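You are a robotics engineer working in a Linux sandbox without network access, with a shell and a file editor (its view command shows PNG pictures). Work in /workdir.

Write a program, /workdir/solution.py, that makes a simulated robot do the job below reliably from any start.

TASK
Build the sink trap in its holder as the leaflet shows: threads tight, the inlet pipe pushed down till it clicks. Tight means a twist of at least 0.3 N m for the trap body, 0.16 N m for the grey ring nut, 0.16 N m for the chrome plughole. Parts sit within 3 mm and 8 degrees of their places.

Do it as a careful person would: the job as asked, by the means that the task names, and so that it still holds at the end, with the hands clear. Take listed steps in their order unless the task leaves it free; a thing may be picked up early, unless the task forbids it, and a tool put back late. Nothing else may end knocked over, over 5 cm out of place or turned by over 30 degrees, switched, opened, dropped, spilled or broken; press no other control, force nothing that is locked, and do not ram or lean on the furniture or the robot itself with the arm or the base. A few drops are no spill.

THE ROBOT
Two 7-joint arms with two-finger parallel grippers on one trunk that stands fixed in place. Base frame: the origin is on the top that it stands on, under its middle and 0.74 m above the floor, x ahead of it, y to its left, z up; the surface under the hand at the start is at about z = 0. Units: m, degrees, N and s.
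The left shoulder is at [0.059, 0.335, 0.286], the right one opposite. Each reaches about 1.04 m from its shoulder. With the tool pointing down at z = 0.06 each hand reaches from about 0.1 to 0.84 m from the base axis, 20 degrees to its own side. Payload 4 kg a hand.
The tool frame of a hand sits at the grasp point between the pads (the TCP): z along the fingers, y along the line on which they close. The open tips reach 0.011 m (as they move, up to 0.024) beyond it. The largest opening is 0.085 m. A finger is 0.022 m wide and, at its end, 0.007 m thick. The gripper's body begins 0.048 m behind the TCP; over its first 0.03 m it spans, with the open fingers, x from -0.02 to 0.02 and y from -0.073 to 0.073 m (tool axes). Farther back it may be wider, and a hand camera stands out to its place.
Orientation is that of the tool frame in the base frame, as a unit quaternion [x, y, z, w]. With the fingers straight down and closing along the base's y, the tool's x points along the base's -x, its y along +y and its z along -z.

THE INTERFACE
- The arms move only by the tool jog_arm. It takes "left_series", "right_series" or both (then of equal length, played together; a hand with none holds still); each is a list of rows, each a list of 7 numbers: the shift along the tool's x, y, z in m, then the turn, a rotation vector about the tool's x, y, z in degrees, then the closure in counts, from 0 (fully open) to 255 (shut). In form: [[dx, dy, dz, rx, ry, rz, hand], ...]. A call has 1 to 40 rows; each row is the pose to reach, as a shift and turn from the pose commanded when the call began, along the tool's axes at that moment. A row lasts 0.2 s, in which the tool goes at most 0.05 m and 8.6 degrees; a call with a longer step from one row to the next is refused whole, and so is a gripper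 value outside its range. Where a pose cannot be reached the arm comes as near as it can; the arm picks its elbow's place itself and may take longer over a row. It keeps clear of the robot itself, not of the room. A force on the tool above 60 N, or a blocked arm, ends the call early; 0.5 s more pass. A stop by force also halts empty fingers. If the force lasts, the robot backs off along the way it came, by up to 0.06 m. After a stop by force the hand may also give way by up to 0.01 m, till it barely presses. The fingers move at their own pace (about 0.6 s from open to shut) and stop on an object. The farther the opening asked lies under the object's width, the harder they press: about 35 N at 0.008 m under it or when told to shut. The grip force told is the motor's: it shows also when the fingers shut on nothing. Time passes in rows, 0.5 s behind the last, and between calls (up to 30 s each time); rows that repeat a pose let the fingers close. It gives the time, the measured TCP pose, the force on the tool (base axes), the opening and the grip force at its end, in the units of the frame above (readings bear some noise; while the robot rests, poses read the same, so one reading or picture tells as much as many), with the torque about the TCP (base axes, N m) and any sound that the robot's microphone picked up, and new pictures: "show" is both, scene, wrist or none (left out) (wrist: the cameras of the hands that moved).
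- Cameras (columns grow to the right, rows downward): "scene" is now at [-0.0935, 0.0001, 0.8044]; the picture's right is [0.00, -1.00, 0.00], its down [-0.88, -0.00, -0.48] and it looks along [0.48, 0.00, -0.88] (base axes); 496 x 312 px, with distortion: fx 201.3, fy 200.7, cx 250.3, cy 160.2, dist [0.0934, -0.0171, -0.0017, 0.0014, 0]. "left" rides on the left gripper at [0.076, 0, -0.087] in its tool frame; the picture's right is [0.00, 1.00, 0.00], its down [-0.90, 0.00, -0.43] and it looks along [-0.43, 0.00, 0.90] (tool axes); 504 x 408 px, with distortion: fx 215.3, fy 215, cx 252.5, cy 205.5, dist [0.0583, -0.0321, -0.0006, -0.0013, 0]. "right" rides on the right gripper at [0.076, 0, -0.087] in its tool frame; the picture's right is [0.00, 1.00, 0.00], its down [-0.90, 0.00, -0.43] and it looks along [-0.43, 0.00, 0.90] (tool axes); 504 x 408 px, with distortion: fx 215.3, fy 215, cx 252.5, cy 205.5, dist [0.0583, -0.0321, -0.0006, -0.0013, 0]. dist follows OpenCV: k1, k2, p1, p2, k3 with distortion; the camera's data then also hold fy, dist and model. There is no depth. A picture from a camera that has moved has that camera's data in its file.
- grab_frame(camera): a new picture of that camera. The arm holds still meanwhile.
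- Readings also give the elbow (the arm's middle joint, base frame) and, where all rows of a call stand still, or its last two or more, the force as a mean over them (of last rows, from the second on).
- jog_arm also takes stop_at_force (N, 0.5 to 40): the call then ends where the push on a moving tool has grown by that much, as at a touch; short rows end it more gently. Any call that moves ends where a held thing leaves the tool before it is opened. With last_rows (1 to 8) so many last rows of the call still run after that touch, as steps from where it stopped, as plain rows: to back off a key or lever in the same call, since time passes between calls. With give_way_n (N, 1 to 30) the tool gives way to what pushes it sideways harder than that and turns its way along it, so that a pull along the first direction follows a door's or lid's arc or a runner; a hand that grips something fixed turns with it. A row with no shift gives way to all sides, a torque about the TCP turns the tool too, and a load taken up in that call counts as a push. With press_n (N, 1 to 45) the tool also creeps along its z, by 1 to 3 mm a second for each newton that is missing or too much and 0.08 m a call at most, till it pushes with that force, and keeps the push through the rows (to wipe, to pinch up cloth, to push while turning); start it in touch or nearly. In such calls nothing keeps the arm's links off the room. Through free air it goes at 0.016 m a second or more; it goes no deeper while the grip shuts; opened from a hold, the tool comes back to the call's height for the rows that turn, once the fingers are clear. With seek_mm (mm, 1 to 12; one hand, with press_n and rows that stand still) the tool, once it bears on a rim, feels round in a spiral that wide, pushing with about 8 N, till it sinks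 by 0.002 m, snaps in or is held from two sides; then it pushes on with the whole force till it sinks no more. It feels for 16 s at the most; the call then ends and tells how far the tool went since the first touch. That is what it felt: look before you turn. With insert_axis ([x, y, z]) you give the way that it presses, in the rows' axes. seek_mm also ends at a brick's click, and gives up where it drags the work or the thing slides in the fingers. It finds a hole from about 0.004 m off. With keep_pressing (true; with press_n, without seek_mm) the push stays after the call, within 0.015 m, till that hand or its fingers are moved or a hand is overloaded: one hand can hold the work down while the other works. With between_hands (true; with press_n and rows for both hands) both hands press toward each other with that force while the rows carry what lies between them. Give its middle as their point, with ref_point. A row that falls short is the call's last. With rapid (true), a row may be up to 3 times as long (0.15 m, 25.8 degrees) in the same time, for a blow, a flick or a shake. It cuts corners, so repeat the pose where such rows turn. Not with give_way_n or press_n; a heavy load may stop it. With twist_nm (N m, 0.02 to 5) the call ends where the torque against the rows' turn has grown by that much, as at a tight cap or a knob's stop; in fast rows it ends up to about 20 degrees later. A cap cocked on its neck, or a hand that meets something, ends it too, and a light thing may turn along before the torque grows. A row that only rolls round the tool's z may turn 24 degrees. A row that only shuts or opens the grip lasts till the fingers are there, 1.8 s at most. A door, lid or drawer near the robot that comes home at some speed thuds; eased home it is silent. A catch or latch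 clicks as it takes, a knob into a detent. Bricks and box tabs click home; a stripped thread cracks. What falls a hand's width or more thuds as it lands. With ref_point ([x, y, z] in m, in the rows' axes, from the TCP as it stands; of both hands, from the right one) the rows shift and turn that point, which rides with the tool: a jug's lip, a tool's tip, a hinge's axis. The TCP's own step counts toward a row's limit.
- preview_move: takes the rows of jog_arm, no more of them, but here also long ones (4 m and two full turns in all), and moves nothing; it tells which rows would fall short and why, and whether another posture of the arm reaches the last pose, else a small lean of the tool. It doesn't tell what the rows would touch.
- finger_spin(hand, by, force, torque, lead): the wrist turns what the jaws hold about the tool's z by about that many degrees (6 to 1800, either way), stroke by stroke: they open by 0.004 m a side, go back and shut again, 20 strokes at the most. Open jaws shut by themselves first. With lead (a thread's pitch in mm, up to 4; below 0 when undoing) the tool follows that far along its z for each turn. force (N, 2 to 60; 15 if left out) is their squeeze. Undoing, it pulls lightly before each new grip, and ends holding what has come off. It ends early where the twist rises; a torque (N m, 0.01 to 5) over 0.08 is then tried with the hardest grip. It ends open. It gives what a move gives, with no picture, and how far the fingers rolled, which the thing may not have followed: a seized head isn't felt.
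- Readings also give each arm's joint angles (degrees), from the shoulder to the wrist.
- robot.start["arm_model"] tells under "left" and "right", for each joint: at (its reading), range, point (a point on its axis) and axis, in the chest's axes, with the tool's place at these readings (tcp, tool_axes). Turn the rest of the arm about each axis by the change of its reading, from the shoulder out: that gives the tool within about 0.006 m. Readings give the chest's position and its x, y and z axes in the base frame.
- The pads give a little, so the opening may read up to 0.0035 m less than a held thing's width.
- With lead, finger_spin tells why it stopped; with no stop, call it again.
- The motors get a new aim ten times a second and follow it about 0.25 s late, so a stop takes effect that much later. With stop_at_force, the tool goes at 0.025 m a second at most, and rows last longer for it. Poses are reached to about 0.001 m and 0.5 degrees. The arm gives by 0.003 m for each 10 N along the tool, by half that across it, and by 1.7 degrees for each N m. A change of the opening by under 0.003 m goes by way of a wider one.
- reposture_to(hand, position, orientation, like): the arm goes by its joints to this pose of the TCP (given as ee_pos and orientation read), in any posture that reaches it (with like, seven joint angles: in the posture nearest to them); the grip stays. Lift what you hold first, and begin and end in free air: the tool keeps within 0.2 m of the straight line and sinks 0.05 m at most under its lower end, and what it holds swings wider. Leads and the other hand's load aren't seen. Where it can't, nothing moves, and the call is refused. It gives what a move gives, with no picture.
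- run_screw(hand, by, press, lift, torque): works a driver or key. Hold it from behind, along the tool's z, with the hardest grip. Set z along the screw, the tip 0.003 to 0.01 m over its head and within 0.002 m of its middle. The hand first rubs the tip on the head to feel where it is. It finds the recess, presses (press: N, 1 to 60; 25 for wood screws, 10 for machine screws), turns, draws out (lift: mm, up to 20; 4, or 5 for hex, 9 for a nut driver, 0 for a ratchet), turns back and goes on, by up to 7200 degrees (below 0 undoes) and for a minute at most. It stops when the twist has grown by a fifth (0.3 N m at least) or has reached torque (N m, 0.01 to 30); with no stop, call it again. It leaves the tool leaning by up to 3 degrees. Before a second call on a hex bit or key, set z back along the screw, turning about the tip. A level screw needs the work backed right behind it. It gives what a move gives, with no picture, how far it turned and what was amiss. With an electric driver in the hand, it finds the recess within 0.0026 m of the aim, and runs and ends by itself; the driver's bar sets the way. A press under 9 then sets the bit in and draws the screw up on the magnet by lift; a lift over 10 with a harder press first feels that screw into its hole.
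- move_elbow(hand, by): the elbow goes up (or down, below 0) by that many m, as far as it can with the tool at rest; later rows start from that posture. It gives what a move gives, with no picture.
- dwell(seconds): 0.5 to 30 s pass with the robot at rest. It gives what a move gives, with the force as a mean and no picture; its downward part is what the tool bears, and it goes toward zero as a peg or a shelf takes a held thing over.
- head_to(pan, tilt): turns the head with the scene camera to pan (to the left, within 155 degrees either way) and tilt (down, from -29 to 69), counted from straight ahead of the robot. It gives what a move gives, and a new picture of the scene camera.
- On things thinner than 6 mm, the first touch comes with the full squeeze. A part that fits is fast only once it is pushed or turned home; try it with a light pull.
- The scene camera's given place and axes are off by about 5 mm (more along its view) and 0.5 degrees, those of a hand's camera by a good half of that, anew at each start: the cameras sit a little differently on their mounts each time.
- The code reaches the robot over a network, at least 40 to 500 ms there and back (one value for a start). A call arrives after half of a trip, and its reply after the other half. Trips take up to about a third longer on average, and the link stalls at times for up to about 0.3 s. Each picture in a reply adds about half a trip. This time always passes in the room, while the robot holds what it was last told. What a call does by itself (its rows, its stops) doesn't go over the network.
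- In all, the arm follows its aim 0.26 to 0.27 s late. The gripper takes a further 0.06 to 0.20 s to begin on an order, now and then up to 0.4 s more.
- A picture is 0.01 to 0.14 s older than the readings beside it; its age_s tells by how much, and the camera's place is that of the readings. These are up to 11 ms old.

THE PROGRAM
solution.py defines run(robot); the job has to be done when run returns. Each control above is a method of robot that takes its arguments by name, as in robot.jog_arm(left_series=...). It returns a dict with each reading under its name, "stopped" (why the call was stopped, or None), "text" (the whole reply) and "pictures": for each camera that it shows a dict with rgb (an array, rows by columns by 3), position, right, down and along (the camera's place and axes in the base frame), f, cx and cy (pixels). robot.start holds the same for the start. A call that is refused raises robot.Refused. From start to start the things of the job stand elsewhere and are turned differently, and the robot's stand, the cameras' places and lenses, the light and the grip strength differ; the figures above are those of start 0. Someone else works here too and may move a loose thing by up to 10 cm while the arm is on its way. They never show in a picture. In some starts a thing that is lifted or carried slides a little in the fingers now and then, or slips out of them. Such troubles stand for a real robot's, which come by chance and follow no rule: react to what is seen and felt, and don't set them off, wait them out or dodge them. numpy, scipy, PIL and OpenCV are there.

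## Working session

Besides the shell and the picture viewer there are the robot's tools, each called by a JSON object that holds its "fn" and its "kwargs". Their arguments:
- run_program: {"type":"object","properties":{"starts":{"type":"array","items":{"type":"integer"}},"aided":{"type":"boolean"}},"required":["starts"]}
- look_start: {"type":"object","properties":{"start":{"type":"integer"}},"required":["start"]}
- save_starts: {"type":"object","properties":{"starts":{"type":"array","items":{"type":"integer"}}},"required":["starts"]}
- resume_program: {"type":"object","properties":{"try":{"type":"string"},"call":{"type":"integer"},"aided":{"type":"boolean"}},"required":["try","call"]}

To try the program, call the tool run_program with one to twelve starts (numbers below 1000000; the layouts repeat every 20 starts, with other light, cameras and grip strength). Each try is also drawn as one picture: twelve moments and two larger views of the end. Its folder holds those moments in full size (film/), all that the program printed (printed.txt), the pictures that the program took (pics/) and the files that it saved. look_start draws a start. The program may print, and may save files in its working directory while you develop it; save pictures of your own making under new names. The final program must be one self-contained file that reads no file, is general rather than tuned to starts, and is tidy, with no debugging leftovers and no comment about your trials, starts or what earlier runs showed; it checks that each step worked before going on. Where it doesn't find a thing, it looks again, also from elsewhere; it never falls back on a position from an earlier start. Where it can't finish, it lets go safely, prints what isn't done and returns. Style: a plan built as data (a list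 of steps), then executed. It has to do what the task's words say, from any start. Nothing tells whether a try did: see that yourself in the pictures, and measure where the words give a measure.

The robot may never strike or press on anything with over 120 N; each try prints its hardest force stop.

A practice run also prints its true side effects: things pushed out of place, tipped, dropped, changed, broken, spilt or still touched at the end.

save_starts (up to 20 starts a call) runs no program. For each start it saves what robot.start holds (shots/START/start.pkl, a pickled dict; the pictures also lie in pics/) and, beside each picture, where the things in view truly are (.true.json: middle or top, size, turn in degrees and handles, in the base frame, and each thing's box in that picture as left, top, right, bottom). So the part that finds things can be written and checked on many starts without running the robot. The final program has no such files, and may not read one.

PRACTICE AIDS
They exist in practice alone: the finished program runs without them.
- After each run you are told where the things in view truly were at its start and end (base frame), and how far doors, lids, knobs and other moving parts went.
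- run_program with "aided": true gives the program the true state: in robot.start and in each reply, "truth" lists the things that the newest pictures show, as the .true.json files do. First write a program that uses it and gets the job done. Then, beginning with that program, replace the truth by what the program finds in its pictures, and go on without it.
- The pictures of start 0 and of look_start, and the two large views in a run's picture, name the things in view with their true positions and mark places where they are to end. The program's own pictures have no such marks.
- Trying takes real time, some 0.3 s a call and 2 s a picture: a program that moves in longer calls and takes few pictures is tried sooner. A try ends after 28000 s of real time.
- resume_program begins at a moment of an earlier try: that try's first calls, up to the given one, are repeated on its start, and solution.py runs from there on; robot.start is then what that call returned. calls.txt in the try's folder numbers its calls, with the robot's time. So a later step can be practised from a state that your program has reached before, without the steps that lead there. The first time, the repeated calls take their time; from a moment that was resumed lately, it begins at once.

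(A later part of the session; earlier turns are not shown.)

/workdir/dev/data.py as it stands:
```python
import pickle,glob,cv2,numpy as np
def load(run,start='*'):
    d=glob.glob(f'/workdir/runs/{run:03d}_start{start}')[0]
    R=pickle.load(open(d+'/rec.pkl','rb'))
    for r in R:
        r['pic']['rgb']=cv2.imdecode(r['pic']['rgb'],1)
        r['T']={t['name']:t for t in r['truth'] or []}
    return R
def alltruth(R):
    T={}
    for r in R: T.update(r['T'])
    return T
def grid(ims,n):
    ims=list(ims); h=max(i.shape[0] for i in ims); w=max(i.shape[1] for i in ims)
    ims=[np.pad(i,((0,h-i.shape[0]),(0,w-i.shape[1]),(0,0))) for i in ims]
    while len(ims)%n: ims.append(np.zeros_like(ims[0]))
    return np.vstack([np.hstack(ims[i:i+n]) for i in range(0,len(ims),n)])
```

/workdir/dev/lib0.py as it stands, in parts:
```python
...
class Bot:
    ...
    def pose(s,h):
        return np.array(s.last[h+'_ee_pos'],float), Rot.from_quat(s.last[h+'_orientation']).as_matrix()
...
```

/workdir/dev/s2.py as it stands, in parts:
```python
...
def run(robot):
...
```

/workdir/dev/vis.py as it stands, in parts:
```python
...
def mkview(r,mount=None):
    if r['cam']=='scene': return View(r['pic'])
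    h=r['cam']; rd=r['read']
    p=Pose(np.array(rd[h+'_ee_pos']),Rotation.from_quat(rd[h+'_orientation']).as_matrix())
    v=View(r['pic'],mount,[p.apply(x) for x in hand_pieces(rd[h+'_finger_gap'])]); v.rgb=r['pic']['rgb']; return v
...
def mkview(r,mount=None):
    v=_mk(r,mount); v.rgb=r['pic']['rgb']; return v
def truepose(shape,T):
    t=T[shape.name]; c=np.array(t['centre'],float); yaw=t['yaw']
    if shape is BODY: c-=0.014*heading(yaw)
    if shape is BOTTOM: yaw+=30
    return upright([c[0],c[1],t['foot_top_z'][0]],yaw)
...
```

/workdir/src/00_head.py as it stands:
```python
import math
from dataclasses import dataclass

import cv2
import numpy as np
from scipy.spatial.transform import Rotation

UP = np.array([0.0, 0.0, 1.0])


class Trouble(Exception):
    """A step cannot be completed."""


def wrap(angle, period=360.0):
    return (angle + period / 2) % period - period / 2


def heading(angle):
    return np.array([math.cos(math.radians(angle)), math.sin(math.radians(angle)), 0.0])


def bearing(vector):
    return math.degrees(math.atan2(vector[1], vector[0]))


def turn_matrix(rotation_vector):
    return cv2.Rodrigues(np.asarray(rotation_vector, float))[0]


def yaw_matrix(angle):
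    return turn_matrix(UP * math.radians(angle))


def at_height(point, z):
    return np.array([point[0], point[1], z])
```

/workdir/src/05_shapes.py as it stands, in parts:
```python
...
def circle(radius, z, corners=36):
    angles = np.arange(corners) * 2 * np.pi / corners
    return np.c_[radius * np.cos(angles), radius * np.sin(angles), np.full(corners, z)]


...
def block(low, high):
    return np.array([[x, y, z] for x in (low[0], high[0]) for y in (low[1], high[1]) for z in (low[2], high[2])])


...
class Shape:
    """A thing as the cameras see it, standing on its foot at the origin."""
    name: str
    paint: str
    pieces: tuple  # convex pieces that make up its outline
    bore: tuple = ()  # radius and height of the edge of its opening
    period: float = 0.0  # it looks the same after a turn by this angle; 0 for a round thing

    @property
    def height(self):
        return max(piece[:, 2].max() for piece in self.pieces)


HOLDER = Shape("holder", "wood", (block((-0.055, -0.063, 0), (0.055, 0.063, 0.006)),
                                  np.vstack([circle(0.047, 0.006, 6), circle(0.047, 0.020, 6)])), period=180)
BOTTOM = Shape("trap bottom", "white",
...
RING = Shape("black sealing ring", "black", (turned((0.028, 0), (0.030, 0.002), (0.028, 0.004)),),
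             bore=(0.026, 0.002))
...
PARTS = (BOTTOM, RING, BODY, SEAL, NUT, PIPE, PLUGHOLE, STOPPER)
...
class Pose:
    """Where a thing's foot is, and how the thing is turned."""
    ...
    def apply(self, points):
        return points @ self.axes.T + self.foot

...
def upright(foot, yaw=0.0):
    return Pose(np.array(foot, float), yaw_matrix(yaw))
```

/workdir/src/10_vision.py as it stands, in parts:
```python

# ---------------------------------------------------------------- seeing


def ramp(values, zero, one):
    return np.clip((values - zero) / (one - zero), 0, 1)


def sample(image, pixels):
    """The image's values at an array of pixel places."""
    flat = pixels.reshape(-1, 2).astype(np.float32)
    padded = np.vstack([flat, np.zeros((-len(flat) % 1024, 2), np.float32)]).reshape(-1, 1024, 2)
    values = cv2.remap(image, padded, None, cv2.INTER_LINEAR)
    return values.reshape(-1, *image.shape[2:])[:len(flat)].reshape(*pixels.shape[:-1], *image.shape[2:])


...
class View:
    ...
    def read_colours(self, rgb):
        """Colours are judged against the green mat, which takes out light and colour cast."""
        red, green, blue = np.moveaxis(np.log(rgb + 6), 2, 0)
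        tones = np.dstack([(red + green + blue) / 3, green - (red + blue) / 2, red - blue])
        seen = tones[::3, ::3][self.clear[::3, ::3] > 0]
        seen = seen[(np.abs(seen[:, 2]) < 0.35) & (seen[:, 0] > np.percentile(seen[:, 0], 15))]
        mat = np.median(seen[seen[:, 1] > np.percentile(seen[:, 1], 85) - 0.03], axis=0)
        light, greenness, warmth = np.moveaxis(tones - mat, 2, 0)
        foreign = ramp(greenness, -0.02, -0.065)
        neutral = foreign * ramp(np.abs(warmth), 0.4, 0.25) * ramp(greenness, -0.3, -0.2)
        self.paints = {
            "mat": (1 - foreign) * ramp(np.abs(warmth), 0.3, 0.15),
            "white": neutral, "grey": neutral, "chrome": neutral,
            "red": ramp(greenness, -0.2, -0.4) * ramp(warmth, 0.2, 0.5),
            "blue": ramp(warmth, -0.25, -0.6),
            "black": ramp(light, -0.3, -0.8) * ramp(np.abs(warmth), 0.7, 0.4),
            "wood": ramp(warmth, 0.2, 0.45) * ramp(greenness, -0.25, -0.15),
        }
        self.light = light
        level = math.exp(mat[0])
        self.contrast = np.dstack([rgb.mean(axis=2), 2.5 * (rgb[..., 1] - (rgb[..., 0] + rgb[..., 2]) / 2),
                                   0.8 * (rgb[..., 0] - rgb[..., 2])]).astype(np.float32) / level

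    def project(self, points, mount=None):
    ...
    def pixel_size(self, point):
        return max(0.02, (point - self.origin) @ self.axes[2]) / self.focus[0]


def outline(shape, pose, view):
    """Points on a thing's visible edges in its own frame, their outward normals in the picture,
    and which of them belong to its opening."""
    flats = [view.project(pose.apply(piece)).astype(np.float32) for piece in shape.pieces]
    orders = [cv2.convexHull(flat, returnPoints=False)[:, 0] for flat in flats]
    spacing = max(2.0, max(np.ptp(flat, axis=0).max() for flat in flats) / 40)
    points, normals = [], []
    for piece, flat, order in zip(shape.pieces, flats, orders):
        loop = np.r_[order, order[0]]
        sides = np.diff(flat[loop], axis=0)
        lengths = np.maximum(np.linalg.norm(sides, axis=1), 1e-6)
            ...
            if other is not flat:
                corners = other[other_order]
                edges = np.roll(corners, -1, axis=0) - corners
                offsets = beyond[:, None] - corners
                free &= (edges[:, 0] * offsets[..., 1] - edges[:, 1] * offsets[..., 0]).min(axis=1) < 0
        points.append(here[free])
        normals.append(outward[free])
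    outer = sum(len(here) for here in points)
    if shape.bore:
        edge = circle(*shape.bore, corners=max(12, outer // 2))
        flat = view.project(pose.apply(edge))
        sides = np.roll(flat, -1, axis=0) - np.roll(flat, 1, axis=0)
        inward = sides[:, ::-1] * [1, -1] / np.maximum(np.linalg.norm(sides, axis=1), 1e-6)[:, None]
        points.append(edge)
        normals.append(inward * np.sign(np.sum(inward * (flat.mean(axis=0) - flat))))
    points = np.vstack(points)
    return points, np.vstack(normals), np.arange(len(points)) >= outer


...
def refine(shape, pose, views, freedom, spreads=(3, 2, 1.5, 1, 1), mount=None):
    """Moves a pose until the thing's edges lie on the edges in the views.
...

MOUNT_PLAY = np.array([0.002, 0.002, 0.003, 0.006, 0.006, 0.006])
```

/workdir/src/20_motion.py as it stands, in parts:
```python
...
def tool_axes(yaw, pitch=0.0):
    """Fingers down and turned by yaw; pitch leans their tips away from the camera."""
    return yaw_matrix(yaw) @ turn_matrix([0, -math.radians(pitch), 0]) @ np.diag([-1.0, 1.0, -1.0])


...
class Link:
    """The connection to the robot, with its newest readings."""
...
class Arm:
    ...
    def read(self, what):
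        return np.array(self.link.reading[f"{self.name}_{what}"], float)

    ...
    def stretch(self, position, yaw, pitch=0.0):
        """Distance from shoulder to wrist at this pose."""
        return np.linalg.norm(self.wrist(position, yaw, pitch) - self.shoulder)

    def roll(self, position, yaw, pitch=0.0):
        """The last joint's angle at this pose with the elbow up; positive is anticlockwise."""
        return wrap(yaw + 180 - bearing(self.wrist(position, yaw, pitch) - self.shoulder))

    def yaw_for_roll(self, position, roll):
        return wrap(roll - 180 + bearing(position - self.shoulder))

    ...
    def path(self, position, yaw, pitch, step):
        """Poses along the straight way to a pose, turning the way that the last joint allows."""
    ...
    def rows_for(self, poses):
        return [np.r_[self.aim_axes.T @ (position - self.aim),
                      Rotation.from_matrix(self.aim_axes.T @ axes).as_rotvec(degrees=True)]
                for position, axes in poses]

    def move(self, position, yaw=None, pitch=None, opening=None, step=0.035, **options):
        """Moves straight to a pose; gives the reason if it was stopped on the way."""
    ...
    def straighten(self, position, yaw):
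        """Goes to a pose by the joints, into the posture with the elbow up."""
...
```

```bash
cd /workdir && cat > dev/cal2.py <<'E'
import sys; sys.path.insert(0,'/workdir/dev')
from cal1 import *
from scipy.optimize import least_squares
Hs=Shape("holder", "wood", (block((-.0555, -.0625, 0), (.0555, .0625, .006)),),period=180)
obs=[]
SG=np.array([[1,1],[1,-1],[-1,-1],[-1,1]])
for s,h,H0,m,V in D:
    p=refine(Hs,upright(H0),V,[.01,.01,0,0,0,.05],(6,4,3,2,1.5,1,1),m)
    o=[]
    for v in V:
        rgb=cv2.GaussianBlur(v.rgb.astype(np.float32),(0,0),0.6); W=(rgb[...,0]-rgb[...,2])/(rgb.mean(2))
        oo=[]
        for sg in SG:
            c=p.apply(np.array([[sg[0]*.046,sg[1]*.053,.007]]))[0]
            for it in range(4):
                g=np.arange(-0.006,0.0061,0.0004); X,Y=np.meshgrid(g,g); P=c+np.dstack([X,Y,0*X])
                w=sample(W,v.project(P)); r=np.hypot(X,Y)
                bg=np.median(w[(r>0.005)&(r<0.006)]); lo=np.percentile(w,5)
                k=ramp(w,bg-0.25*(bg-lo),lo+0.25*(bg-lo))*(r<0.006)
                c=c+np.array([(k*X).sum(),(k*Y).sum(),0])/k.sum()
            oo.append(v.project(c[None])[0])
        o.append(oo)
    obs.append(np.array(o))
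def fit(freef,usez=True):
    n=len(D); K=10
    def res(x,split=False):
        out=[]
        for i,(s,h,H0,m,V) in enumerate(D):
            y=x[3+K*i:3+K*i+K]; p=upright(H0+[y[0],y[1],0],y[2]*57.3); P=p.apply(np.c_[SG*x[:2],np.full(4,x[2])])
            r=np.array([(v.project(P,y[3:9])-v.centre)*(1+y[9]*freef)+v.centre-o for v,o in zip(V,obs[i])])
            out.append(r if split else np.r_[r.ravel()/0.15,y[3:9]/[.003,.003,.005,.005,.005,.005],y[9]/0.01])
        return out if split else np.concatenate(out)
    x=np.r_[.046,.053,.007,np.zeros(K*n)]
    from scipy.sparse import lil_matrix
    S=lil_matrix((55*n,len(x)))
    for i in range(n): S[55*i:55*i+55,:3]=1; S[55*i:55*i+55,3+K*i:3+K*i+K]=1
    for it in range(5):
        r0=res(x); J=np.zeros((len(r0),len(x)))
        for k in range(3):
            d=x.copy(); d[k]+=1e-5; J[:,k]=(res(d)-r0)/1e-5
        for k in range(K):
            d=x.copy(); d[3+k::K]+=1e-5; dd=(res(d)-r0)/1e-5
            for i in range(n): J[55*i:55*i+55,3+K*i+k]=dd[55*i:55*i+55]
        x-=np.linalg.lstsq(J,r0,rcond=None)[0]
    R=np.array(res(x,True)); Y=x[3:].reshape(n,K)
    print('dims',x[:3]*1000,'rms',np.sqrt((R**2).mean()),'viewmean rms',np.sqrt((R.mean(2)**2).mean()))
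    for i,d in enumerate(D): print(d[0],d[1],(Y[i,:2]*1000).round(2),(Y[i,2]*57.3).round(2),(Y[i,3:6]*1000).round(1),np.degrees(Y[i,6:9]).round(2),Y[i,9].round(4),np.sqrt((R[i]**2).mean()).round(2))
    print(R[0::2].mean((0,2)).round(2).tolist(),R[1::2].mean((0,2)).round(2).tolist())
fit(0); fit(1)
E
python dev/cal2.py
```

```text
dims [45.04898731 51.95209616  7.04906716] rms 0.12727780330802368 viewmean rms 0.08383159096694019
20 left [0.52 0.27] -0.12 [-0.6 -6.  -1.8] [-0.04 -0.09  0.35] 0.0 0.13
20 right [ 0.98 -0.17] -0.04 [ 2.6 -1.2  0.8] [-0.02 -0.16  0.11] 0.0 0.11
21 left [-0.08  0.07] 0.08 [-3.3  2.1  3.9] [-0.16  0.2  -0.09] 0.0 0.1
21 right [0.31 0.8 ] 0.17 [-0.   3.5  4.6] [-0.25 -0.12 -0.02] -0.0 0.12
22 left [-0.4   0.28] 0.04 [-0.9  0.5 -4.1] [0.06 0.14 0.07] 0.0 0.14
22 right [0.45 0.21] 0.05 [-0.5  1.5  1.2] [ 0.02  0.43 -0.23] -0.0 0.12
23 left [0.51 0.44] -0.12 [ 0.   1.1 -5. ] [-0.18 -0.01  0.21] -0.0 0.13
23 right [ 0.25 -0.42] 0.16 [-1.   1.1  2.4] [-0.11  0.1  -0.16] -0.0 0.14
24 left [0.37 0.26] 0.11 [ 0.5  0.7 -1. ] [-0.17  0.06 -0.05] 0.0 0.11
24 right [-0.24 -0.33] 0.01 [-0.8  1.7 -1.9] [-0.05  0.38  0.24] -0.0 0.13
25 left [-0.3   0.12] 0.11 [-0.1  0.8  1.5] [-0.19  0.09 -0.1 ] -0.0 0.11
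25 right [0.04 0.95] -0.03 [-4.  -3.4 -5.7] [-0.27  0.11 -0.1 ] -0.0 0.11
26 left [-0.05  0.13] -0.08 [ 1.2 -1.5 -9. ] [-0.41 -0.08  0.33] 0.0 0.17
26 right [-0.46 -0.26] 0.2 [1.8 2.3 3.7] [-0.35  0.23 -0.11] 0.0 0.16
27 left [0.04 0.13] -0.04 [1.7 2.4 7.1] [-0.14  0.16  0.25] 0.0 0.13
27 right [-0.39 -0.4 ] 0.11 [0.1 0.3 2. ] [-0.06  0.01 -0.08] -0.0 0.12
28 left [ 0.27 -0.14] -0.07 [-0.2  1.2  3.5] [-0.19 -0.08  0.1 ] -0.0 0.11
28 right [-0.7  -0.08] 0.09 [-1.7 -3.9 -2.1] [-0.27  0.02  0.19] 0.0 0.11
29 left [ 0.57 -0.01] -0.08 [ 4.4  0.2 -3.2] [-0.12  0.    0.28] 0.0 0.16
29 right [ 0.1  -0.54] 0.02 [1.  1.4 3.8] [-0.4  -0.28  0.02] 0.0 0.12
[[-0.04, -0.03], [-0.04, 0.03], [-0.0, 0.04], [0.02, 0.05], [0.07, -0.0], [-0.01, -0.06]] [[-0.01, 0.0], [0.01, -0.02], [-0.03, 0.0], [0.01, -0.0], [0.0, 0.01], [0.02, 0.02]]
dims [45.05054159 51.95377707  7.07211535] rms 0.1268155081763165 viewmean rms 0.0835959402293438
20 left [0.52 0.27] -0.12 [-0.6 -6.  -1.8] [-0.04 -0.09  0.35] -0.0003 0.13
20 right [ 0.97 -0.17] -0.04 [ 2.6 -1.2  1. ] [-0.04 -0.17  0.11] -0.001 0.11
21 left [-0.08  0.07] 0.08 [-3.3  2.1  3.8] [-0.16  0.2  -0.1 ] 0.0001 0.1
21 right [0.31 0.8 ] 0.17 [-0.   3.5  4.5] [-0.24 -0.12 -0.02] 0.0003 0.12
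22 left [-0.4   0.28] 0.04 [-0.9  0.5 -3.9] [0.04 0.14 0.07] -0.0009 0.14
22 right [0.45 0.21] 0.05 [-0.5  1.4  1.3] [ 0.01  0.43 -0.23] -0.0003 0.12
23 left [0.51 0.44] -0.12 [ 0.   1.1 -5.2] [-0.17 -0.01  0.21] 0.0006 0.12
23 right [ 0.25 -0.43] 0.18 [-1.1  0.9  3. ] [-0.16  0.11 -0.17] -0.0034 0.14
24 left [0.37 0.26] 0.11 [ 0.5  0.7 -1. ] [-0.18  0.06 -0.05] -0.0002 0.11
24 right [-0.24 -0.33] 0.01 [-0.8  1.7 -1.8] [-0.06  0.38  0.24] -0.0005 0.13
25 left [-0.3   0.11] 0.11 [-0.1  0.9  1.1] [-0.16  0.09 -0.1 ] 0.0019 0.11
25 right [0.04 0.95] -0.03 [-4.  -3.3 -6. ] [-0.25  0.11 -0.1 ] 0.0014 0.11
26 left [-0.05  0.13] -0.08 [ 1.2 -1.5 -8.9] [-0.42 -0.08  0.33] -0.0004 0.17
26 right [-0.46 -0.26] 0.2 [1.8 2.3 3.5] [-0.34  0.23 -0.12] 0.0007 0.16
27 left [0.04 0.13] -0.04 [1.7 2.5 7.1] [-0.14  0.16  0.25] 0.0001 0.13
27 right [-0.39 -0.4 ] 0.11 [0.1 0.4 1.8] [-0.05  0.01 -0.08] 0.001 0.12
28 left [ 0.27 -0.14] -0.07 [-0.3  1.1  3.8] [-0.21 -0.08  0.1 ] -0.0015 0.11
28 right [-0.69 -0.08] 0.1 [-1.7 -3.9 -2.3] [-0.26  0.02  0.19] 0.0006 0.11
29 left [ 0.57 -0.01] -0.08 [ 4.4  0.1 -2.8] [-0.15  0.01  0.28] -0.0019 0.16
29 right [ 0.1  -0.54] 0.01 [1.  1.3 4.2] [-0.44 -0.28  0.03] -0.0022 0.12
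[[-0.04, -0.03], [-0.04, 0.03], [-0.0, 0.04], [0.02, 0.05], [0.07, -0.0], [-0.01, -0.06]] [[-0.01, 0.0], [0.01, -0.02], [-0.03, 0.0], [0.01, -0.0], [0.0, 0.01], [0.02, 0.02]]
```

```bash
cd /workdir && python - <<'E'
s=open('src/05_shapes.py').read()
s=s.replace("    bore: tuple = ()  # radius and height of the edge of its opening\n","    marks: tuple = ()  # round edges seen from above (an opening, screw heads) as x, y, z, radius\n")
import re
s=re.sub(r"bore=\(([\d.]+), ([\d.]+)\)",r"marks=((0, 0, \2, \1),)",s)
s=s.replace('''HOLDER = Shape("holder", "wood", (block((-0.055, -0.063, 0), (0.055, 0.063, 0.006)),
                                  np.vstack([circle(0.047, 0.006, 6), circle(0.047, 0.020, 6)])), period=180)''','''HOLDER = Shape("holder", "wood", (block((-0.054, -0.061, 0), (0.054, 0.061, 0.006)),),
               marks=tuple((x, y, 0.007, 0.0035) for x in (-0.045, 0.045) for y in (-0.052, 0.052)), period=180)''')
open('src/05_shapes.py','w').write(s)
s=open('src/10_vision.py').read()
s=s.replace('''    if shape.bore:
        edge = circle(*shape.bore, corners=max(12, outer // 2))
''','''    for x, y, z, radius in shape.marks:
        edge = circle(radius, z, int(np.clip(3 * radius / view.pixel_size(pose.foot), 12, 60))) + [x, y, 0]
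''').replace("and which of them belong to its opening.","and which of them belong to marks.")
open('src/10_vision.py','w').write(s)
E
cat > dev/cal3.py <<'E'
import sys; sys.path.insert(0,'/workdir/dev')
exec(open('/workdir/dev/cal2.py').read().replace("fit(0); fit(1)","").replace("    for i,d in enumerate(D): print","    return Y\n    for i,d in enumerate(D): print"))
Y=fit(0)
import vis
def test(Hs,only=None):
    es=[]; orig=vis.outline
    for i,(s,h,H0,m,V) in enumerate(D):
        m[:]=0
        p=refine(Hs,upright(H0+[.008,.006,0]),V,[.01,.01,0,0,0,.05],(10,8,6,4,3,2),m)
        if only:
            def o(*a):
                p,n,i=orig(*a); return p[i],n[i],i[i]
            vis.outline=o
        p=refine(Hs,p,V,[.01,.01,0,0,0,.05],(1.5,1,1),m); vis.outline=orig
        # error of a point 3cm below the TCP seen from hover
        es.append(np.r_[((p.foot-H0)[:2]-Y[i,:2])*1000,p.yaw,(m[:3]-Y[i,3:6])*1000,np.degrees(m[3:]-Y[i,6:9]),p.score])
    es=np.array(es); print('mean',es.mean(0).round(2),'\n  sd',es.std(0).round(2))
def mk(a,b,r): return Shape("holder","wood",(block((-a,-b,0),(a,b,.006)),),marks=tuple((x, y, 0.007, r) for x in (-0.045, 0.045) for y in (-0.052, 0.052)) if r else ())
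test(mk(.054,.061,0)); test(mk(.0545,.0615,0)); test(mk(.054,.061,.0035)); test(mk(.054,.061,.0035),1); test(mk(.054,.061,.003),1)
E
python dev/cal3.py
```

```text
dims [45.04898731 51.95209616  7.04906716] rms 0.12727780330802368 viewmean rms 0.08383159096694019
mean [ 0.01 -0.03  0.11 -0.12  0.21  2.28  0.16  0.03  0.    1.  ] 
  sd [0.07 0.08 0.12 0.21 0.15 0.19 0.03 0.06 0.07 0.  ]
mean [-0.03 -0.05  0.11 -0.12  0.15  0.38  0.05  0.03  0.    1.  ] 
  sd [0.03 0.05 0.14 0.18 0.13 0.2  0.03 0.06 0.07 0.  ]
mean [ 0.01 -0.03  0.08 -0.11  0.17  2.13  0.14  0.02 -0.    0.96] 
  sd [0.06 0.07 0.13 0.19 0.14 0.19 0.03 0.06 0.06 0.01]
mean [-0.02 -0.08  0.02 -0.07 -0.1   0.39  0.03  0.02 -0.01  0.96] 
  sd [0.04 0.04 0.11 0.18 0.16 0.13 0.04 0.05 0.05 0.02]
mean [-0.02 -0.02  0.05 -0.06  0.14  0.42  0.06  0.02 -0.01  0.98] 
  sd [0.04 0.03 0.1  0.22 0.1  0.13 0.02 0.05 0.05 0.01]
```

```bash
cd /workdir && sed -i 's/block((-0.054, -0.061, 0), (0.054, 0.061, 0.006))/block((-0.0546, -0.0616, 0), (0.0546, 0.0616, 0.006))/; s/0.007, 0.0035) for/0.007, 0.0033) for/' src/05_shapes.py && python - <<'E'
s=open('src/10_vision.py').read()
s=s.replace('''

MOUNT_PLAY = np.array([0.002, 0.002, 0.003, 0.006, 0.006, 0.006])
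''','')
s=s.replace('''# ---------------------------------------------------------------- seeing

''','''# ---------------------------------------------------------------- seeing

MOUNT_PLAY = np.array([0.003, 0.003, 0.005, 0.005, 0.005, 0.005])
ON_TABLE = np.array([0.01, 0.01, 0.0, 0.0, 0.0, 0.2])
WORK_AREA = np.array([[-0.1, -0.56], [0.62, 0.5]])

''')
s+='''

def floor_grid(area, cell):
    return np.dstack(np.meshgrid(*(np.arange(low, high, cell) for low, high in area.T), [0.0], indexing="ij"))


def likely_places(shape, views, area, level, count):
    """Places where the views show a patch of a thing's paint as wide as the thing's top."""
    cell = 0.003
    points = np.vstack([piece for piece in shape.pieces if np.allclose(piece[:, :2].mean(axis=0), 0)])
    points = points[points[:, 2] > 0.35 * shape.height]
    radii = np.linalg.norm(points[:, :2], axis=1)
    radius = min(radii.max(), 0.055)
    grid = floor_grid(area + [[-0.04], [0.04]], cell) + UP * (level + points[radii > radii.max() - 1e-4, 2].max())
    distance = np.linalg.norm(floor_grid(np.array([[-0.081] * 2, [0.082] * 2]), cell), axis=2)
    inside = (distance < radius) & (distance > radius - (0.004 if shape.height < 0.012 else 0.008))
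    outside = (distance > radius + 0.002) & (distance < radius + (0.025 if shape is HOLDER else 0.008))
    total, weight = np.zeros(grid.shape[:2]), np.full(grid.shape[:2], 0.05)
    for view in views:
        pixels = view.project(grid)
        clear = sample(view.clear, pixels)
        paint = sample(view.paints[shape.paint], pixels) * clear
        cover = [cv2.filter2D(clear, -1, ring / ring.sum()) for ring in (inside, outside)]
        share = [cv2.filter2D(paint, -1, ring / ring.sum()) for ring in (inside, outside)]
        usable = np.minimum(*cover) > 0.5
        total += usable * (share[0] / np.maximum(cover[0], 0.5) - share[1] / np.maximum(cover[1], 0.5))
        weight += usable
    merit = (total / weight).astype(np.float32)
    merit[np.any((grid[..., :2] < area[0]) | (grid[..., :2] > area[1]), axis=2)] = 0
    peaks = np.argwhere((merit == cv2.dilate(merit, np.ones((11, 11)))) & (merit > 0.15))
    return [at_height(grid[i, j], level) for i, j in sorted(peaks, key=lambda peak: -merit[tuple(peak)])[:count]]


def paint_match(shape, pose, views, shifts):
    """For each shift of the pose, how well the thing's paint ends at its outline (up to 1)."""
    total, weight = np.zeros(len(shifts)), np.full(len(shifts), 0.1)
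    for view in views:
        points, normals, marks = outline(shape, pose, view)
        pixels = view.project(pose.apply(points[~marks]))
        moves = view.project(pose.foot + shifts) - view.project(pose.foot)
        depth = normals[~marks] * max(1.0, 0.002 / view.pixel_size(pose.foot))
        inner, outer = pixels - depth + moves[:, None], pixels + depth + moves[:, None]
        clear = sample(view.clear, inner) * sample(view.clear, outer)
        paint = view.paints[shape.paint]
        total += np.mean(clear * (sample(paint, inner) - sample(paint, outer)), axis=1)
        weight += clear.mean(axis=1)
    return total / weight


def fit_standing(shape, place, views, reach=0.009):
    """The best pose of a thing that stands near a place; scored by both paint and edges."""
    views = [view for view in views if sample(view.clear, view.project(place + circle(0.02, shape.height, 8))).sum() > 2]
    if not views:
        return upright(place)
    shifts = floor_grid(np.array([[-reach] * 2, [reach + 1e-6] * 2]), 0.0015).reshape(-1, 3)
    trials = [upright(place, yaw) for yaw in np.arange(0, shape.period or 1, 15)]
    merits = np.array([paint_match(shape, trial, views, shifts) for trial in trials])
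    turn, shift = np.unravel_index(merits.argmax(), merits.shape)
    pose = Pose(place + shifts[shift], trials[turn].axes)
    if merits.max() > 0.2:
        pose = refine(shape, pose, views, ON_TABLE * [1, 1, 1, 1, 1, shape.period > 0], (2.5, 1.5, 1, 1))
        pose.score *= float(paint_match(shape, pose, views, np.zeros((1, 3)))[0])
    return pose


def find_things(shapes, views, area=WORK_AREA, count=8):
    """Shares out the places that show something among the things sought, the best matches first."""
    matches = [(shape, fit_standing(shape, place, views))
               for shape in shapes for level in ((0.010, 0.0) if shape is RING else (0.0,))
               for place in likely_places(shape, views, area, level, count)]
    found = {}
    for shape, pose in sorted(matches, key=lambda match: -match[1].score):
        taken = any(np.linalg.norm((pose.foot - other.foot)[:2]) < 0.035 for other in found.values())
        if pose.score > 0.25 and shape not in found and not taken:
            found[shape] = pose
    return found
'''
open('src/10_vision.py','w').write(s)
E
cat > dev/det1.py <<'E'
import sys; sys.path.insert(0,'/workdir/dev')
from vis import *
import time
def prep(run,s):
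    R=load(run,s); T=alltruth(R); M={h:np.zeros(6) for h in ('left','right')}
    S=[mkview(r,M[r['cam']]) for r in R if r['tag']=='survey']
    H=find_things([HOLDER],S,count=3)[HOLDER]; H0=H
    for h in M:
        V=[mkview(r,M[h]) for r in R if r['cam']==h and r['tag']=='holder']
        H=refine(HOLDER,H0,V,ON_TABLE,(8,5,3,2,1.5,1,1),M[h])
    return R,T,M,S,H0,H
if __name__=='__main__':
  for s in range(20,30):
    t=time.time(); R,T,M,S,H0,H=prep(23,s)
    print(s,'holder',H0.foot.round(4),round(H0.yaw,1),round(H0.score,2),H.foot.round(4),round(H.score,2),round(time.time()-t,1)); t=time.time()
    F=find_things(PARTS,S); out=[]
    for sh in PARTS:
        tp=truepose(sh,T)
        if sh not in F: out.append(sh.name[-4:]+' NONE'); continue
        p=F[sh]; others=[]
        for o in PARTS:
            if o is not sh and (o.paint in('white','grey','chrome','black')): others.append((fit_standing(o,at_height(tp.foot,0.01 if o is RING else 0),S).score,o.name[-4:]))
        out.append(f"{sh.name[-4:]} {np.linalg.norm(p.foot-tp.foot)*1000:.1f} {p.score:.2f}/{max(others)[0]:.2f}{max(others)[1]}"+(f" y{wrap(p.yaw-tp.yaw,sh.period):.0f}" if sh.period else ''))
    print('   ',' | '.join(out),round(time.time()-t,1))
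E
python dev/det1.py
```

```text
20 holder [ 0.3687 -0.0307  0.    ] 0.2 0.43 [ 0.369  -0.0302  0.    ] 1.0 2.9
    ttom 0.7 0.50/0.21hole y3 | ring 1.4 0.75/0.00ttom | body 0.7 0.44/0.14pipe y0 | seal NONE |  nut 1.8 0.42/0.19hole | pipe 1.3 0.31/0.10body | hole 1.3 0.65/0.16 nut | pper 1.0 0.77/0.00ttom 18.2Traceback (most recent call last):
  File "/workdir/dev/det1.py", line 14, in <module>
    t=time.time(); R,T,M,S,H0,H=prep(23,s)
                                ~~~~^^^^^^
  File "/workdir/dev/det1.py", line 7, in prep
    H=find_things([HOLDER],S,count=3)[HOLDER]; H0=H
      ~~~~~~~~~~~~~~~~~~~~~~~~~~~~~~~^^^^^^^^
KeyError: Shape(name='holder', paint='wood', pieces=(array([[-0.0546, -0.0616,  0.    ],
       [-0.0546, -0.0616,  0.006 ],
       [-0.0546,  0.0616,  0.    ],
       [-0.0546,  0.0616,  0.006 ],
       [ 0.0546, -0.0616,  0.    ],
       [ 0.0546, -0.0616,  0.006 ],
       [ 0.0546,  0.0616,  0.    ],
       [ 0.0546,  0.0616,  0.006 ]]),), marks=((-0.045, -0.052, 0.007, 0.0033), (-0.045, 0.052, 0.007, 0.0033), (0.045, -0.052, 0.007, 0.0033), (0.045, 0.052, 0.007, 0.0033)), period=180)
```

```bash
cd /workdir && python - <<'E'
import sys; sys.path.insert(0,'/workdir/dev')
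from vis import *
R=load(23,20); T=alltruth(R)
S=[mkview(r) for r in R if r['tag']=='survey']
print(likely_places(SEAL,S,WORK_AREA,0,8),truepose(SEAL,T).foot)
p=fit_standing(SEAL,truepose(SEAL,T).foot,S); print(p,paint_match(SEAL,p,S,np.zeros((1,3))))
ims=[]
for v in (S[1],S[2],S[4],S[5]):
    ims+= [v.rgb[:270,:,::-1],(np.dstack([v.paints['blue'],v.paints['white'],v.paints['red']])[:270]*255).astype(np.uint8),(np.dstack([v.paints['black'],v.paints['mat']*0.5,v.paints['wood']])[:270]*255).astype(np.uint8)]
cv2.imwrite('/tmp/a.png',grid(ims,3))
E
```

```text
[array([0.316, 0.336, 0.   ]), array([0.28 , 0.399, 0.   ]), array([0.28 , 0.336, 0.   ]), array([0.316, 0.399, 0.   ]), array([0.244, 0.153, 0.   ])] [0.243 0.147 0.   ]
Pose(foot=array([0.243 , 0.1515, 0.    ]), axes=array([[1., 0., 0.],
       [0., 1., 0.],
       [0., 0., 1.]]), score=0.0) [0.18894017]
```

View /tmp/a.png

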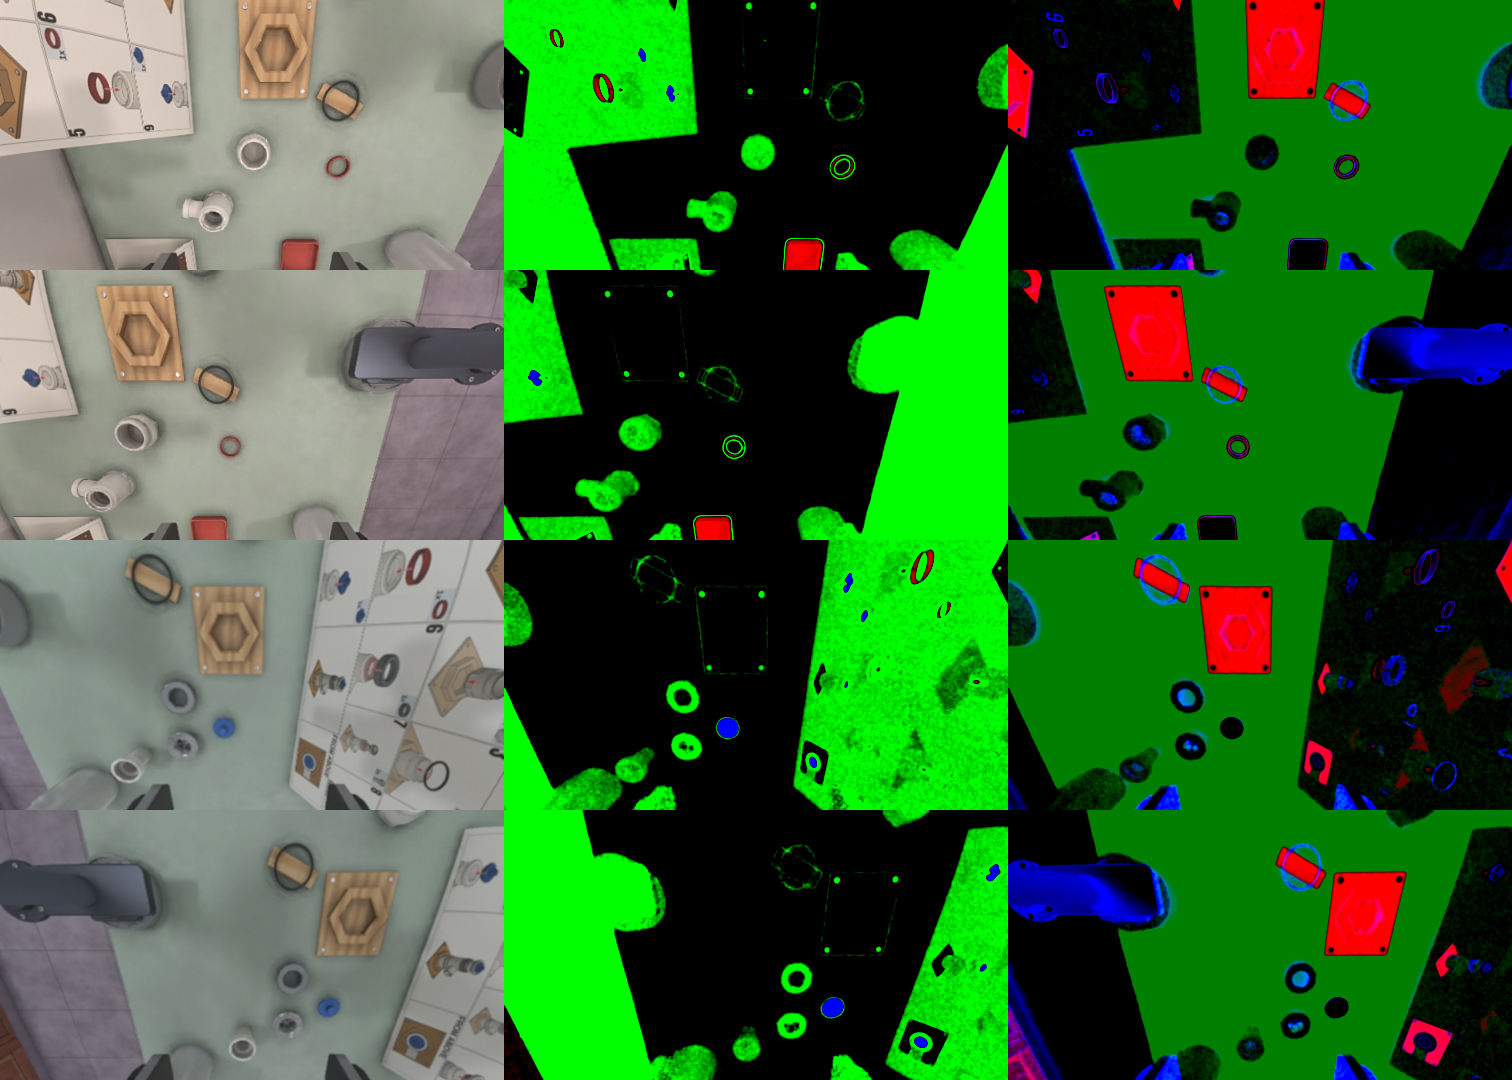

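```bash
cd /workdir && python - <<'E'
s=open('src/10_vision.py').read()
s=s.replace('"red": ramp(greenness, -0.2, -0.4) * ramp(warmth, 0.2, 0.5)','"red": ramp(greenness, -0.1, -0.27) * ramp(warmth, 0.1, 0.3)').replace('ramp(warmth, -0.25, -0.6)','ramp(warmth, -0.25, -0.8)')
s=s.replace('''        pose = refine(shape, pose, views, ON_TABLE * [1, 1, 1, 1, 1, shape.period > 0], (2.5, 1.5, 1, 1))
        pose.score *= float(''','''        pose = refine(shape, pose, views, ON_TABLE * [1, 1, 1, 1, 1, shape.period > 0], (2.5, 1.5, 1, 1))
        pose.score = (1.0 if shape is HOLDER else pose.score) * float(''')
open('src/10_vision.py','w').write(s)
E
python - <<'E'
import sys; sys.path.insert(0,'/workdir/dev')
from det1 import *
import cProfile,pstats
R,T,M,S,H0,H=prep(23,20)
cProfile.run('find_things(PARTS,S)','/tmp/p'); pstats.Stats('/tmp/p').sort_stats('tottime').print_stats(8)
E
```

```text
Mon Dec 21 17:41:17 2026    /tmp/p

         1392500 function calls in 13.725 seconds

   Ordered by: internal time
   List reduced from 185 to 8 due to restriction <8>

   ncalls  tottime  percall  cumtime  percall filename:lineno(function)
      216    2.898    0.013    2.898    0.013 {filter2D}
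    12500    2.490    0.000    3.832    0.000 /workdir/src/10_vision.py:74(project)
     1130    2.021    0.002    6.285    0.006 /workdir/src/10_vision.py:89(outline)
      301    0.802    0.003    7.527    0.025 /workdir/src/10_vision.py:220(paint_match)
     4664    0.762    0.000    0.762    0.000 {remap}
    34939    0.370    0.000    0.370    0.000 {method 'reduce' of 'numpy.ufunc' objects}
    13626    0.321    0.000    0.321    0.000 {Rodrigues}
```

```bash
cd /workdir && python - <<'E'
s=open('src/10_vision.py').read()
a=s.index('def likely_places'); b=s.index('def paint_match')
s=s[:a]+'''def likely_places(shape, views, area, level, count):
    """Places where the views show a patch of a thing's paint as wide as the thing's top."""
    points = np.vstack([piece for piece in shape.pieces if np.allclose(piece[:, :2].mean(axis=0), 0)])
    points = points[points[:, 2] > 0.35 * shape.height]
    radii = np.linalg.norm(points[:, :2], axis=1)
    radius, height = min(radii.max(), 0.055), points[radii > radii.max() - 1e-4, 2].max()
    cell, margin = (0.008, 0.028) if shape is HOLDER else (0.0035, 0.008)
    reach = math.ceil((radius + margin) / cell) * cell
    distance = np.linalg.norm(floor_grid(np.array([[-reach] * 2, [reach + 1e-6] * 2]), cell), axis=2)
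    inside = (distance < radius) & (distance > radius - (0.004 if shape is RING else margin))
    outside = (distance > radius + 0.002) & (distance < radius + margin)
    kernels = [(ring / ring.sum()).astype(np.float32) for ring in (inside, outside)]
    grid = floor_grid(area + [[-reach], [reach]], cell) + UP * (level + height)
    total, weight = np.zeros(grid.shape[:2]), np.full(grid.shape[:2], 0.05)
    for view in views:
        pixels = view.project(grid)
        clear = sample(view.clear, pixels)
        both = np.dstack([clear, sample(view.paints[shape.paint], pixels) * clear])
        inner, outer = (cv2.filter2D(both, -1, kernel) for kernel in kernels)
        usable = np.minimum(inner[..., 0], outer[..., 0]) > 0.5
        total += usable * (inner[..., 1] / (inner[..., 0] + 1e-3) - outer[..., 1] / (outer[..., 0] + 1e-3))
        weight += usable
    merit = (total / weight).astype(np.float32)
    merit[np.any((grid[..., :2] < area[0]) | (grid[..., :2] > area[1]), axis=2)] = 0
    peaks = np.argwhere((merit == cv2.dilate(merit, np.ones((11, 11)))) & (merit > 0.12))
    return [at_height(grid[i, j], level) for i, j in sorted(peaks, key=lambda peak: -merit[tuple(peak)])[:count]]


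'''+s[b:]
s=s.replace("[reach + 1e-6] * 2]), 0.0015)","[reach + 1e-6] * 2]), reach / 4)").replace("reach=0.009","reach=0.008").replace("shape.period or 1, 15)","shape.period or 1, 7.5 if shape is HOLDER else 20)")
open('src/10_vision.py','w').write(s)
E
python dev/det1.py
```

```text
20 holder [ 0.369  -0.0237  0.    ] 0.3 0.51 [ 0.3689 -0.0302  0.    ] 1.0 2.9
    ttom 0.7 0.49/0.21hole y-4 | ring 1.4 0.75/0.00ttom | body 0.7 0.45/0.15ttom y0 | seal 0.5 0.65/0.00ttom |  nut 1.8 0.42/0.19hole | pipe 1.3 0.31/0.10body | hole 1.3 0.65/0.12 nut | pper 1.0 0.53/0.00ttom 13.3
21 holder [ 0.3689 -0.0221  0.    ] 0.3 0.44 [ 0.3682 -0.0293  0.    ] 0.99 3.0
    ttom 0.5 0.48/0.20hole y-1 | ring 0.7 0.70/0.00ttom | body 0.5 0.51/0.14ttom y0 | seal 0.6 0.50/0.00 nut |  nut 0.2 0.53/0.20hole | pipe 0.5 0.49/0.13body | hole 1.6 0.57/0.18 nut | pper 0.3 0.54/0.00ttom 14.4
22 holder [ 0.3664 -0.028   0.    ] -0.4 0.56 [ 0.3684 -0.0298  0.    ] 0.99 2.7
    ttom 0.5 0.51/0.27hole y15 | ring 0.4 0.72/0.00ttom | body 0.6 0.44/0.16pipe y-0 | seal 0.8 0.50/0.00ttom |  nut 1.0 0.41/0.17hole | pipe 0.4 0.40/0.13body | hole 0.6 0.64/0.18 nut | pper 0.6 0.47/0.00ttom 13.9
23 holder [ 0.3693 -0.1281  0.    ] -0.0 0.65 [ 0.3682 -0.1305  0.    ] 1.0 2.7
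    ttom 1.2 0.40/0.15hole y-27 | ring 0.7 0.68/0.14 nut | body 1.7 0.38/0.15pipe y-2 | seal 0.5 0.49/0.03pipe |  nut 1.0 0.44/0.29hole | pipe 0.6 0.43/0.12body | hole 0.9 0.65/0.15 nut | pper 0.9 0.52/0.00ttom 16.4
24 holder [ 0.3681 -0.0302  0.    ] -0.3 0.52 [ 0.3678 -0.0303  0.    ] 0.99 3.1
    ttom 0.6 0.59/0.22hole y-1 | ring 0.4 0.70/0.00ttom | body 0.6 0.48/0.20pipe y0 | seal 0.4 0.54/0.00ttom |  nut 1.2 0.53/0.20hole | pipe 0.4 0.44/0.13body | hole 1.3 0.59/0.20 nut | pper 0.8 0.50/0.00ttom 16.8
25 holder [ 0.3714 -0.1329  0.    ] 0.1 0.49 [ 0.368  -0.1291  0.    ] 0.99 3.3
    ttom 1.1 0.40/0.12hole y-24 | ring 1.1 0.84/0.00ttom | body 0.6 0.46/0.17pipe y0 | seal 0.4 0.73/0.00ttom |  nut 1.1 0.51/0.19hole | pipe 1.0 0.44/0.12body | hole 0.6 0.42/0.20 nut | pper 1.6 0.45/0.00ttom 14.2
26 holder [ 0.3646 -0.0242  0.    ] 0.1 0.52 [ 0.3675 -0.0303  0.    ] 1.0 2.3
    ttom 0.8 0.43/0.15hole y3 | ring 0.5 0.66/0.00ttom | body 1.0 0.44/0.20pipe y0 | seal 0.6 0.54/0.01 nut |  nut 1.2 0.41/0.14hole | pipe 0.9 0.47/0.17hole | hole 0.9 0.58/0.15 nut | pper 0.6 0.53/0.00ttom 12.4
27 holder [ 0.3677 -0.0284  0.    ] 0.1 0.35 [ 0.3676 -0.0304  0.    ] 0.99 2.5
    ttom 0.2 0.44/0.17hole y-29 | ring 0.4 0.67/0.00ttom | body 0.5 0.38/0.15pipe y0 | seal 0.7 0.57/0.00ttom |  nut 0.9 0.44/0.21hole | pipe NONE | hole 1.1 0.59/0.18 nut | pper 0.6 0.41/0.00ttom 9.7
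28 holder [0.2678 0.0162 0.    ] 0.3 0.72 [0.2673 0.0198 0.    ] 0.99 2.0
    ttom 0.5 0.45/0.22hole y-6 | ring 0.6 0.75/0.00ttom | body 0.8 0.52/0.15ttom y0 | seal 0.7 0.57/0.01 nut |  nut 0.4 0.49/0.32hole | pipe 0.8 0.49/0.19hole | hole 2.2 0.45/0.26 nut | pper 1.0 0.44/0.00ttom 11.8
29 holder [ 0.3716 -0.0246  0.    ] 0.2 0.44 [ 0.3681 -0.0307  0.    ] 1.0 2.6
    ttom 0.4 0.48/0.23hole y7 | ring 0.7 0.45/0.00ttom | body 0.9 0.41/0.17 nut y0 | seal 0.2 0.43/0.01 nut |  nut 1.3 0.55/0.18hole | pipe 1.3 0.37/0.00ttom | hole 0.7 0.62/0.14 nut | pper 0.5 0.53/0.00ttom 11.4
```

```bash
cd /workdir && cat > dev/s3.py <<'E'
def run(robot):
    link=Link(robot); arms=[Arm(link,'left'),Arm(link,'right')]
    for a in arms:
        a.move(at_height(a.position,0.38))
        a.straighten(np.array([0.25,0.62*a.side,0.38]),150*a.side)
    for a in arms:
        a.move([0.32,0.05*a.side,0.26],a.yaw_for_roll(np.array([0.32,0.05*a.side,0]),0))
        for t in [(0.0,-0.102),(0.083,0.111),(0.115,0.008),(0.064,-0.094),(0.134,0.027),(0.158,-0.293),(0.149,-0.265),(0.236,-0.38),(0.128,-0.187),(0.213,0.291)]:
            out=[]
            p=np.array([*t,0.025])
            if a.stretch(p,0)<0.22 : continue
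            for yaw in range(0,360,30):
                if abs(a.roll(p,yaw))>150: continue
                poses=a.path(at_height(p,0.24),yaw,0,0.06)+[(at_height(p,z),tool_axes(yaw)) for z in (0.18,0.12,0.07,0.025)]
                r=robot.preview_move(**{a.name+'_series':[[float(v) for v in row]+[0] for row in a.rows_for(poses)]})
                f=r.get(a.name+' hand would fall short')
                out.append(f"{yaw}:"+('ok' if not f else f"[{len(poses)}]"+f[:f.find('(')].replace(' ','')+f[f.find(':',5)+1:f.find('short by')][:40]+f[f.find('short by')+8:f.find('short by')+15]))
            print(a.name,t,round(a.stretch(p,0),3),' '.join(out))
        if a.side==1: print({k:v for k,v in r.items() if k!='truth'})
        a.move([0.25,0.62*a.side,0.38],150*a.side)
E
cat src/00_head.py src/20_motion.py dev/s3.py > solution.py
```

```text
(no output)
```

{"fn": "run_program", "kwargs": {"starts": [28]}}

```text
start 28: the program ran to its end; ended at 43 s after 158 calls; force stops 0; side effects: none; picture: runs/024_start28/film.png
truly, at the start (base frame, m): trap bottom middle [0.278, -0.146, 0.026], turned -98.0 degrees; black sealing ring middle [0.215, 0.176, 0.012], turned -100.0 degrees; red seal middle [0.213, 0.291, 0.006], turned 153.0 degrees; blue stopper middle [0.158, -0.293, 0.014], turned 62.0 degrees; trap body middle [0.324, 0.171, 0.036], turned 50.0 degrees; grey ring nut middle [0.083, 0.111, 0.009], turned -7.0 degrees; inlet pipe middle [0.384, -0.11, 0.036], turned -9.0 degrees; chrome plughole middle [0.0, -0.102, 0.014], turned 12.0 degrees; trap leaflet middle [0.532, 0.02, 0.133], turned -90.0 degrees; seal rest middle [0.215, 0.176, 0.005], turned -100.0 degrees; red scrap tray middle [0.198, 0.41, 0.009], turned -90.0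 degrees; cross handle middle [0.268, 0.59, 0.142], turned -90.0 degrees; tap leaflet middle [0.531, 0.57, 0.133], turned -90.0 degrees
truly, at the end (base frame, m): trap bottom middle [0.278, -0.146, 0.026], turned -98.0 degrees; black sealing ring middle [0.215, 0.176, 0.012], turned -100.0 degrees; red seal middle [0.213, 0.291, 0.006], turned 153.0 degrees; blue stopper middle [0.158, -0.293, 0.014], turned 62.0 degrees; trap body middle [0.324, 0.171, 0.036], turned 50.0 degrees; grey ring nut middle [0.083, 0.111, 0.009], turned -7.0 degrees; inlet pipe middle [0.384, -0.11, 0.036], turned -9.0 degrees; chrome plughole middle [0.0, -0.102, 0.014], turned 12.0 degrees; cross handle middle [0.268, 0.59, 0.142], turned -90.0 degrees; brass tap head middle [0.268, 0.59, 0.111], turned -90.0 degrees; dark peg middle [0.158, -0.568, 0.065], turned -90.0 degrees; pale dowel middle [0.158, -0.518, 0.049], turned -90.0 degrees; pale dowel middle [0.108, -0.568, 0.049], turned -90.0 degrees; rack foot middle [0.21, -0.635, 0.02], turned -90.0 degrees; pale dowel middle [0.108, -0.518, 0.049], turned -90.0 degrees; pale dowel middle [0.058, -0.568, 0.049], turned -90.0 degrees
30:[18]row13,14,15,16,17,18 the arm would meet the other arm;  0.015  60:[14]row10,11,12,13,14 the arm would meet the other arm;  0.032  90:[11]row7,8,9,10,11 the arm would meet the other arm;  0.011  120:[11]row7,8,9,10,11 the arm would meet the other arm;  0.036  150:[11]row7,8,9,10,11 the arm would meet the other arm;  0.033  180:[11]row8,9,10,11 the arm would meet the other arm;  0.058  210:[15]row11,12,13,14,15 the arm would meet the other arm;  0.007  240:[19]row15,16,17,18,19 the arm would meet the other arm;  0.006  330:[26]row21,22,23,24,25,26 the arm would meet the other arm;  0.006 
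left (0.236, -0.38) 0.738 0:[22]row17,18,19,20 joint 4 at its end (1 is at the shoulde 0.024  30:[18]row13,14,15,16 joint 4 at its end (1 is at the shoulde 0.02 m 60:[14]row9,10,11,12 joint 4 at its end (1 is at the shoulde 0.004  90:[12]row8,9,10 joint 4 at its end (1 is at the shoulde 0.05 m 120:[12]row8,9,10 joint 4 at its end (1 is at the shoulde 0.05 m 150:[12]row8,9,10 joint 4 at its end (1 is at the shoulde 0.05 m 180:[12]row8,9,10 joint 4 at its end (1 is at the shoulde 0.05 m 210:[15]row10,11,12,13 joint 4 at its end (1 is at the shoulde 0.01 m 240:[19]row14,15,16,17 joint 4 at its end (1 is at the shoulde 0.021  330:[26]row20,21,22,23,24 joint 4 at its end (1 is at the shoulde 0.011 
left (0.128, -0.187) 0.529 0:ok 30:ok 60:[14]row11,12,13,14 the arm would meet the other arm;  0.04 m 90:ok 120:ok 150:ok 180:ok 210:ok 240:ok 330:ok
{'stopped': None, 'text': 'every row is in reach', 'every row is in reach': '', 'pictures': {}}
right (0.0, -0.102) 0.245 0:[22]row22 the arm would meet the robot's body;  0.034  30:ok 60:ok 150:[15]row15 the arm would meet the robot's body;  0.024  180:[11]row11 the arm would meet the robot's body;  0.033  210:ok 240:ok 270:[10]row9,10 the arm would meet the robot's body;  0.052  300:[14]row11,12,13,14 the arm would meet the robot's body;  0.024  330:ok
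right (0.083, 0.111) 0.449 0:ok 30:ok 120:ok 150:ok 180:ok 210:ok 240:ok 270:ok 300:ok 330:ok
right (0.115, 0.008) 0.351 0:ok 30:ok 120:ok 150:ok 180:ok 210:ok 240:ok 270:ok 300:ok 330:ok
right (0.064, -0.094) 0.246 0:ok 30:ok 120:ok 150:ok 180:ok 210:ok 240:ok 270:ok 300:ok 330:ok
right (0.134, 0.027) 0.373 0:ok 30:ok 120:ok 150:ok 180:ok 210:ok 240:ok 270:ok 300:ok 330:ok
right (0.213, 0.291) 0.646 0:[22]row19,20,21,22 the arm would meet the other arm;  0.04 m 30:ok 120:ok 150:ok 180:ok 210:ok 240:ok 270:ok 300:ok 330:[18]row15,16,17,18 the arm would meet the other arm;  0.027
```

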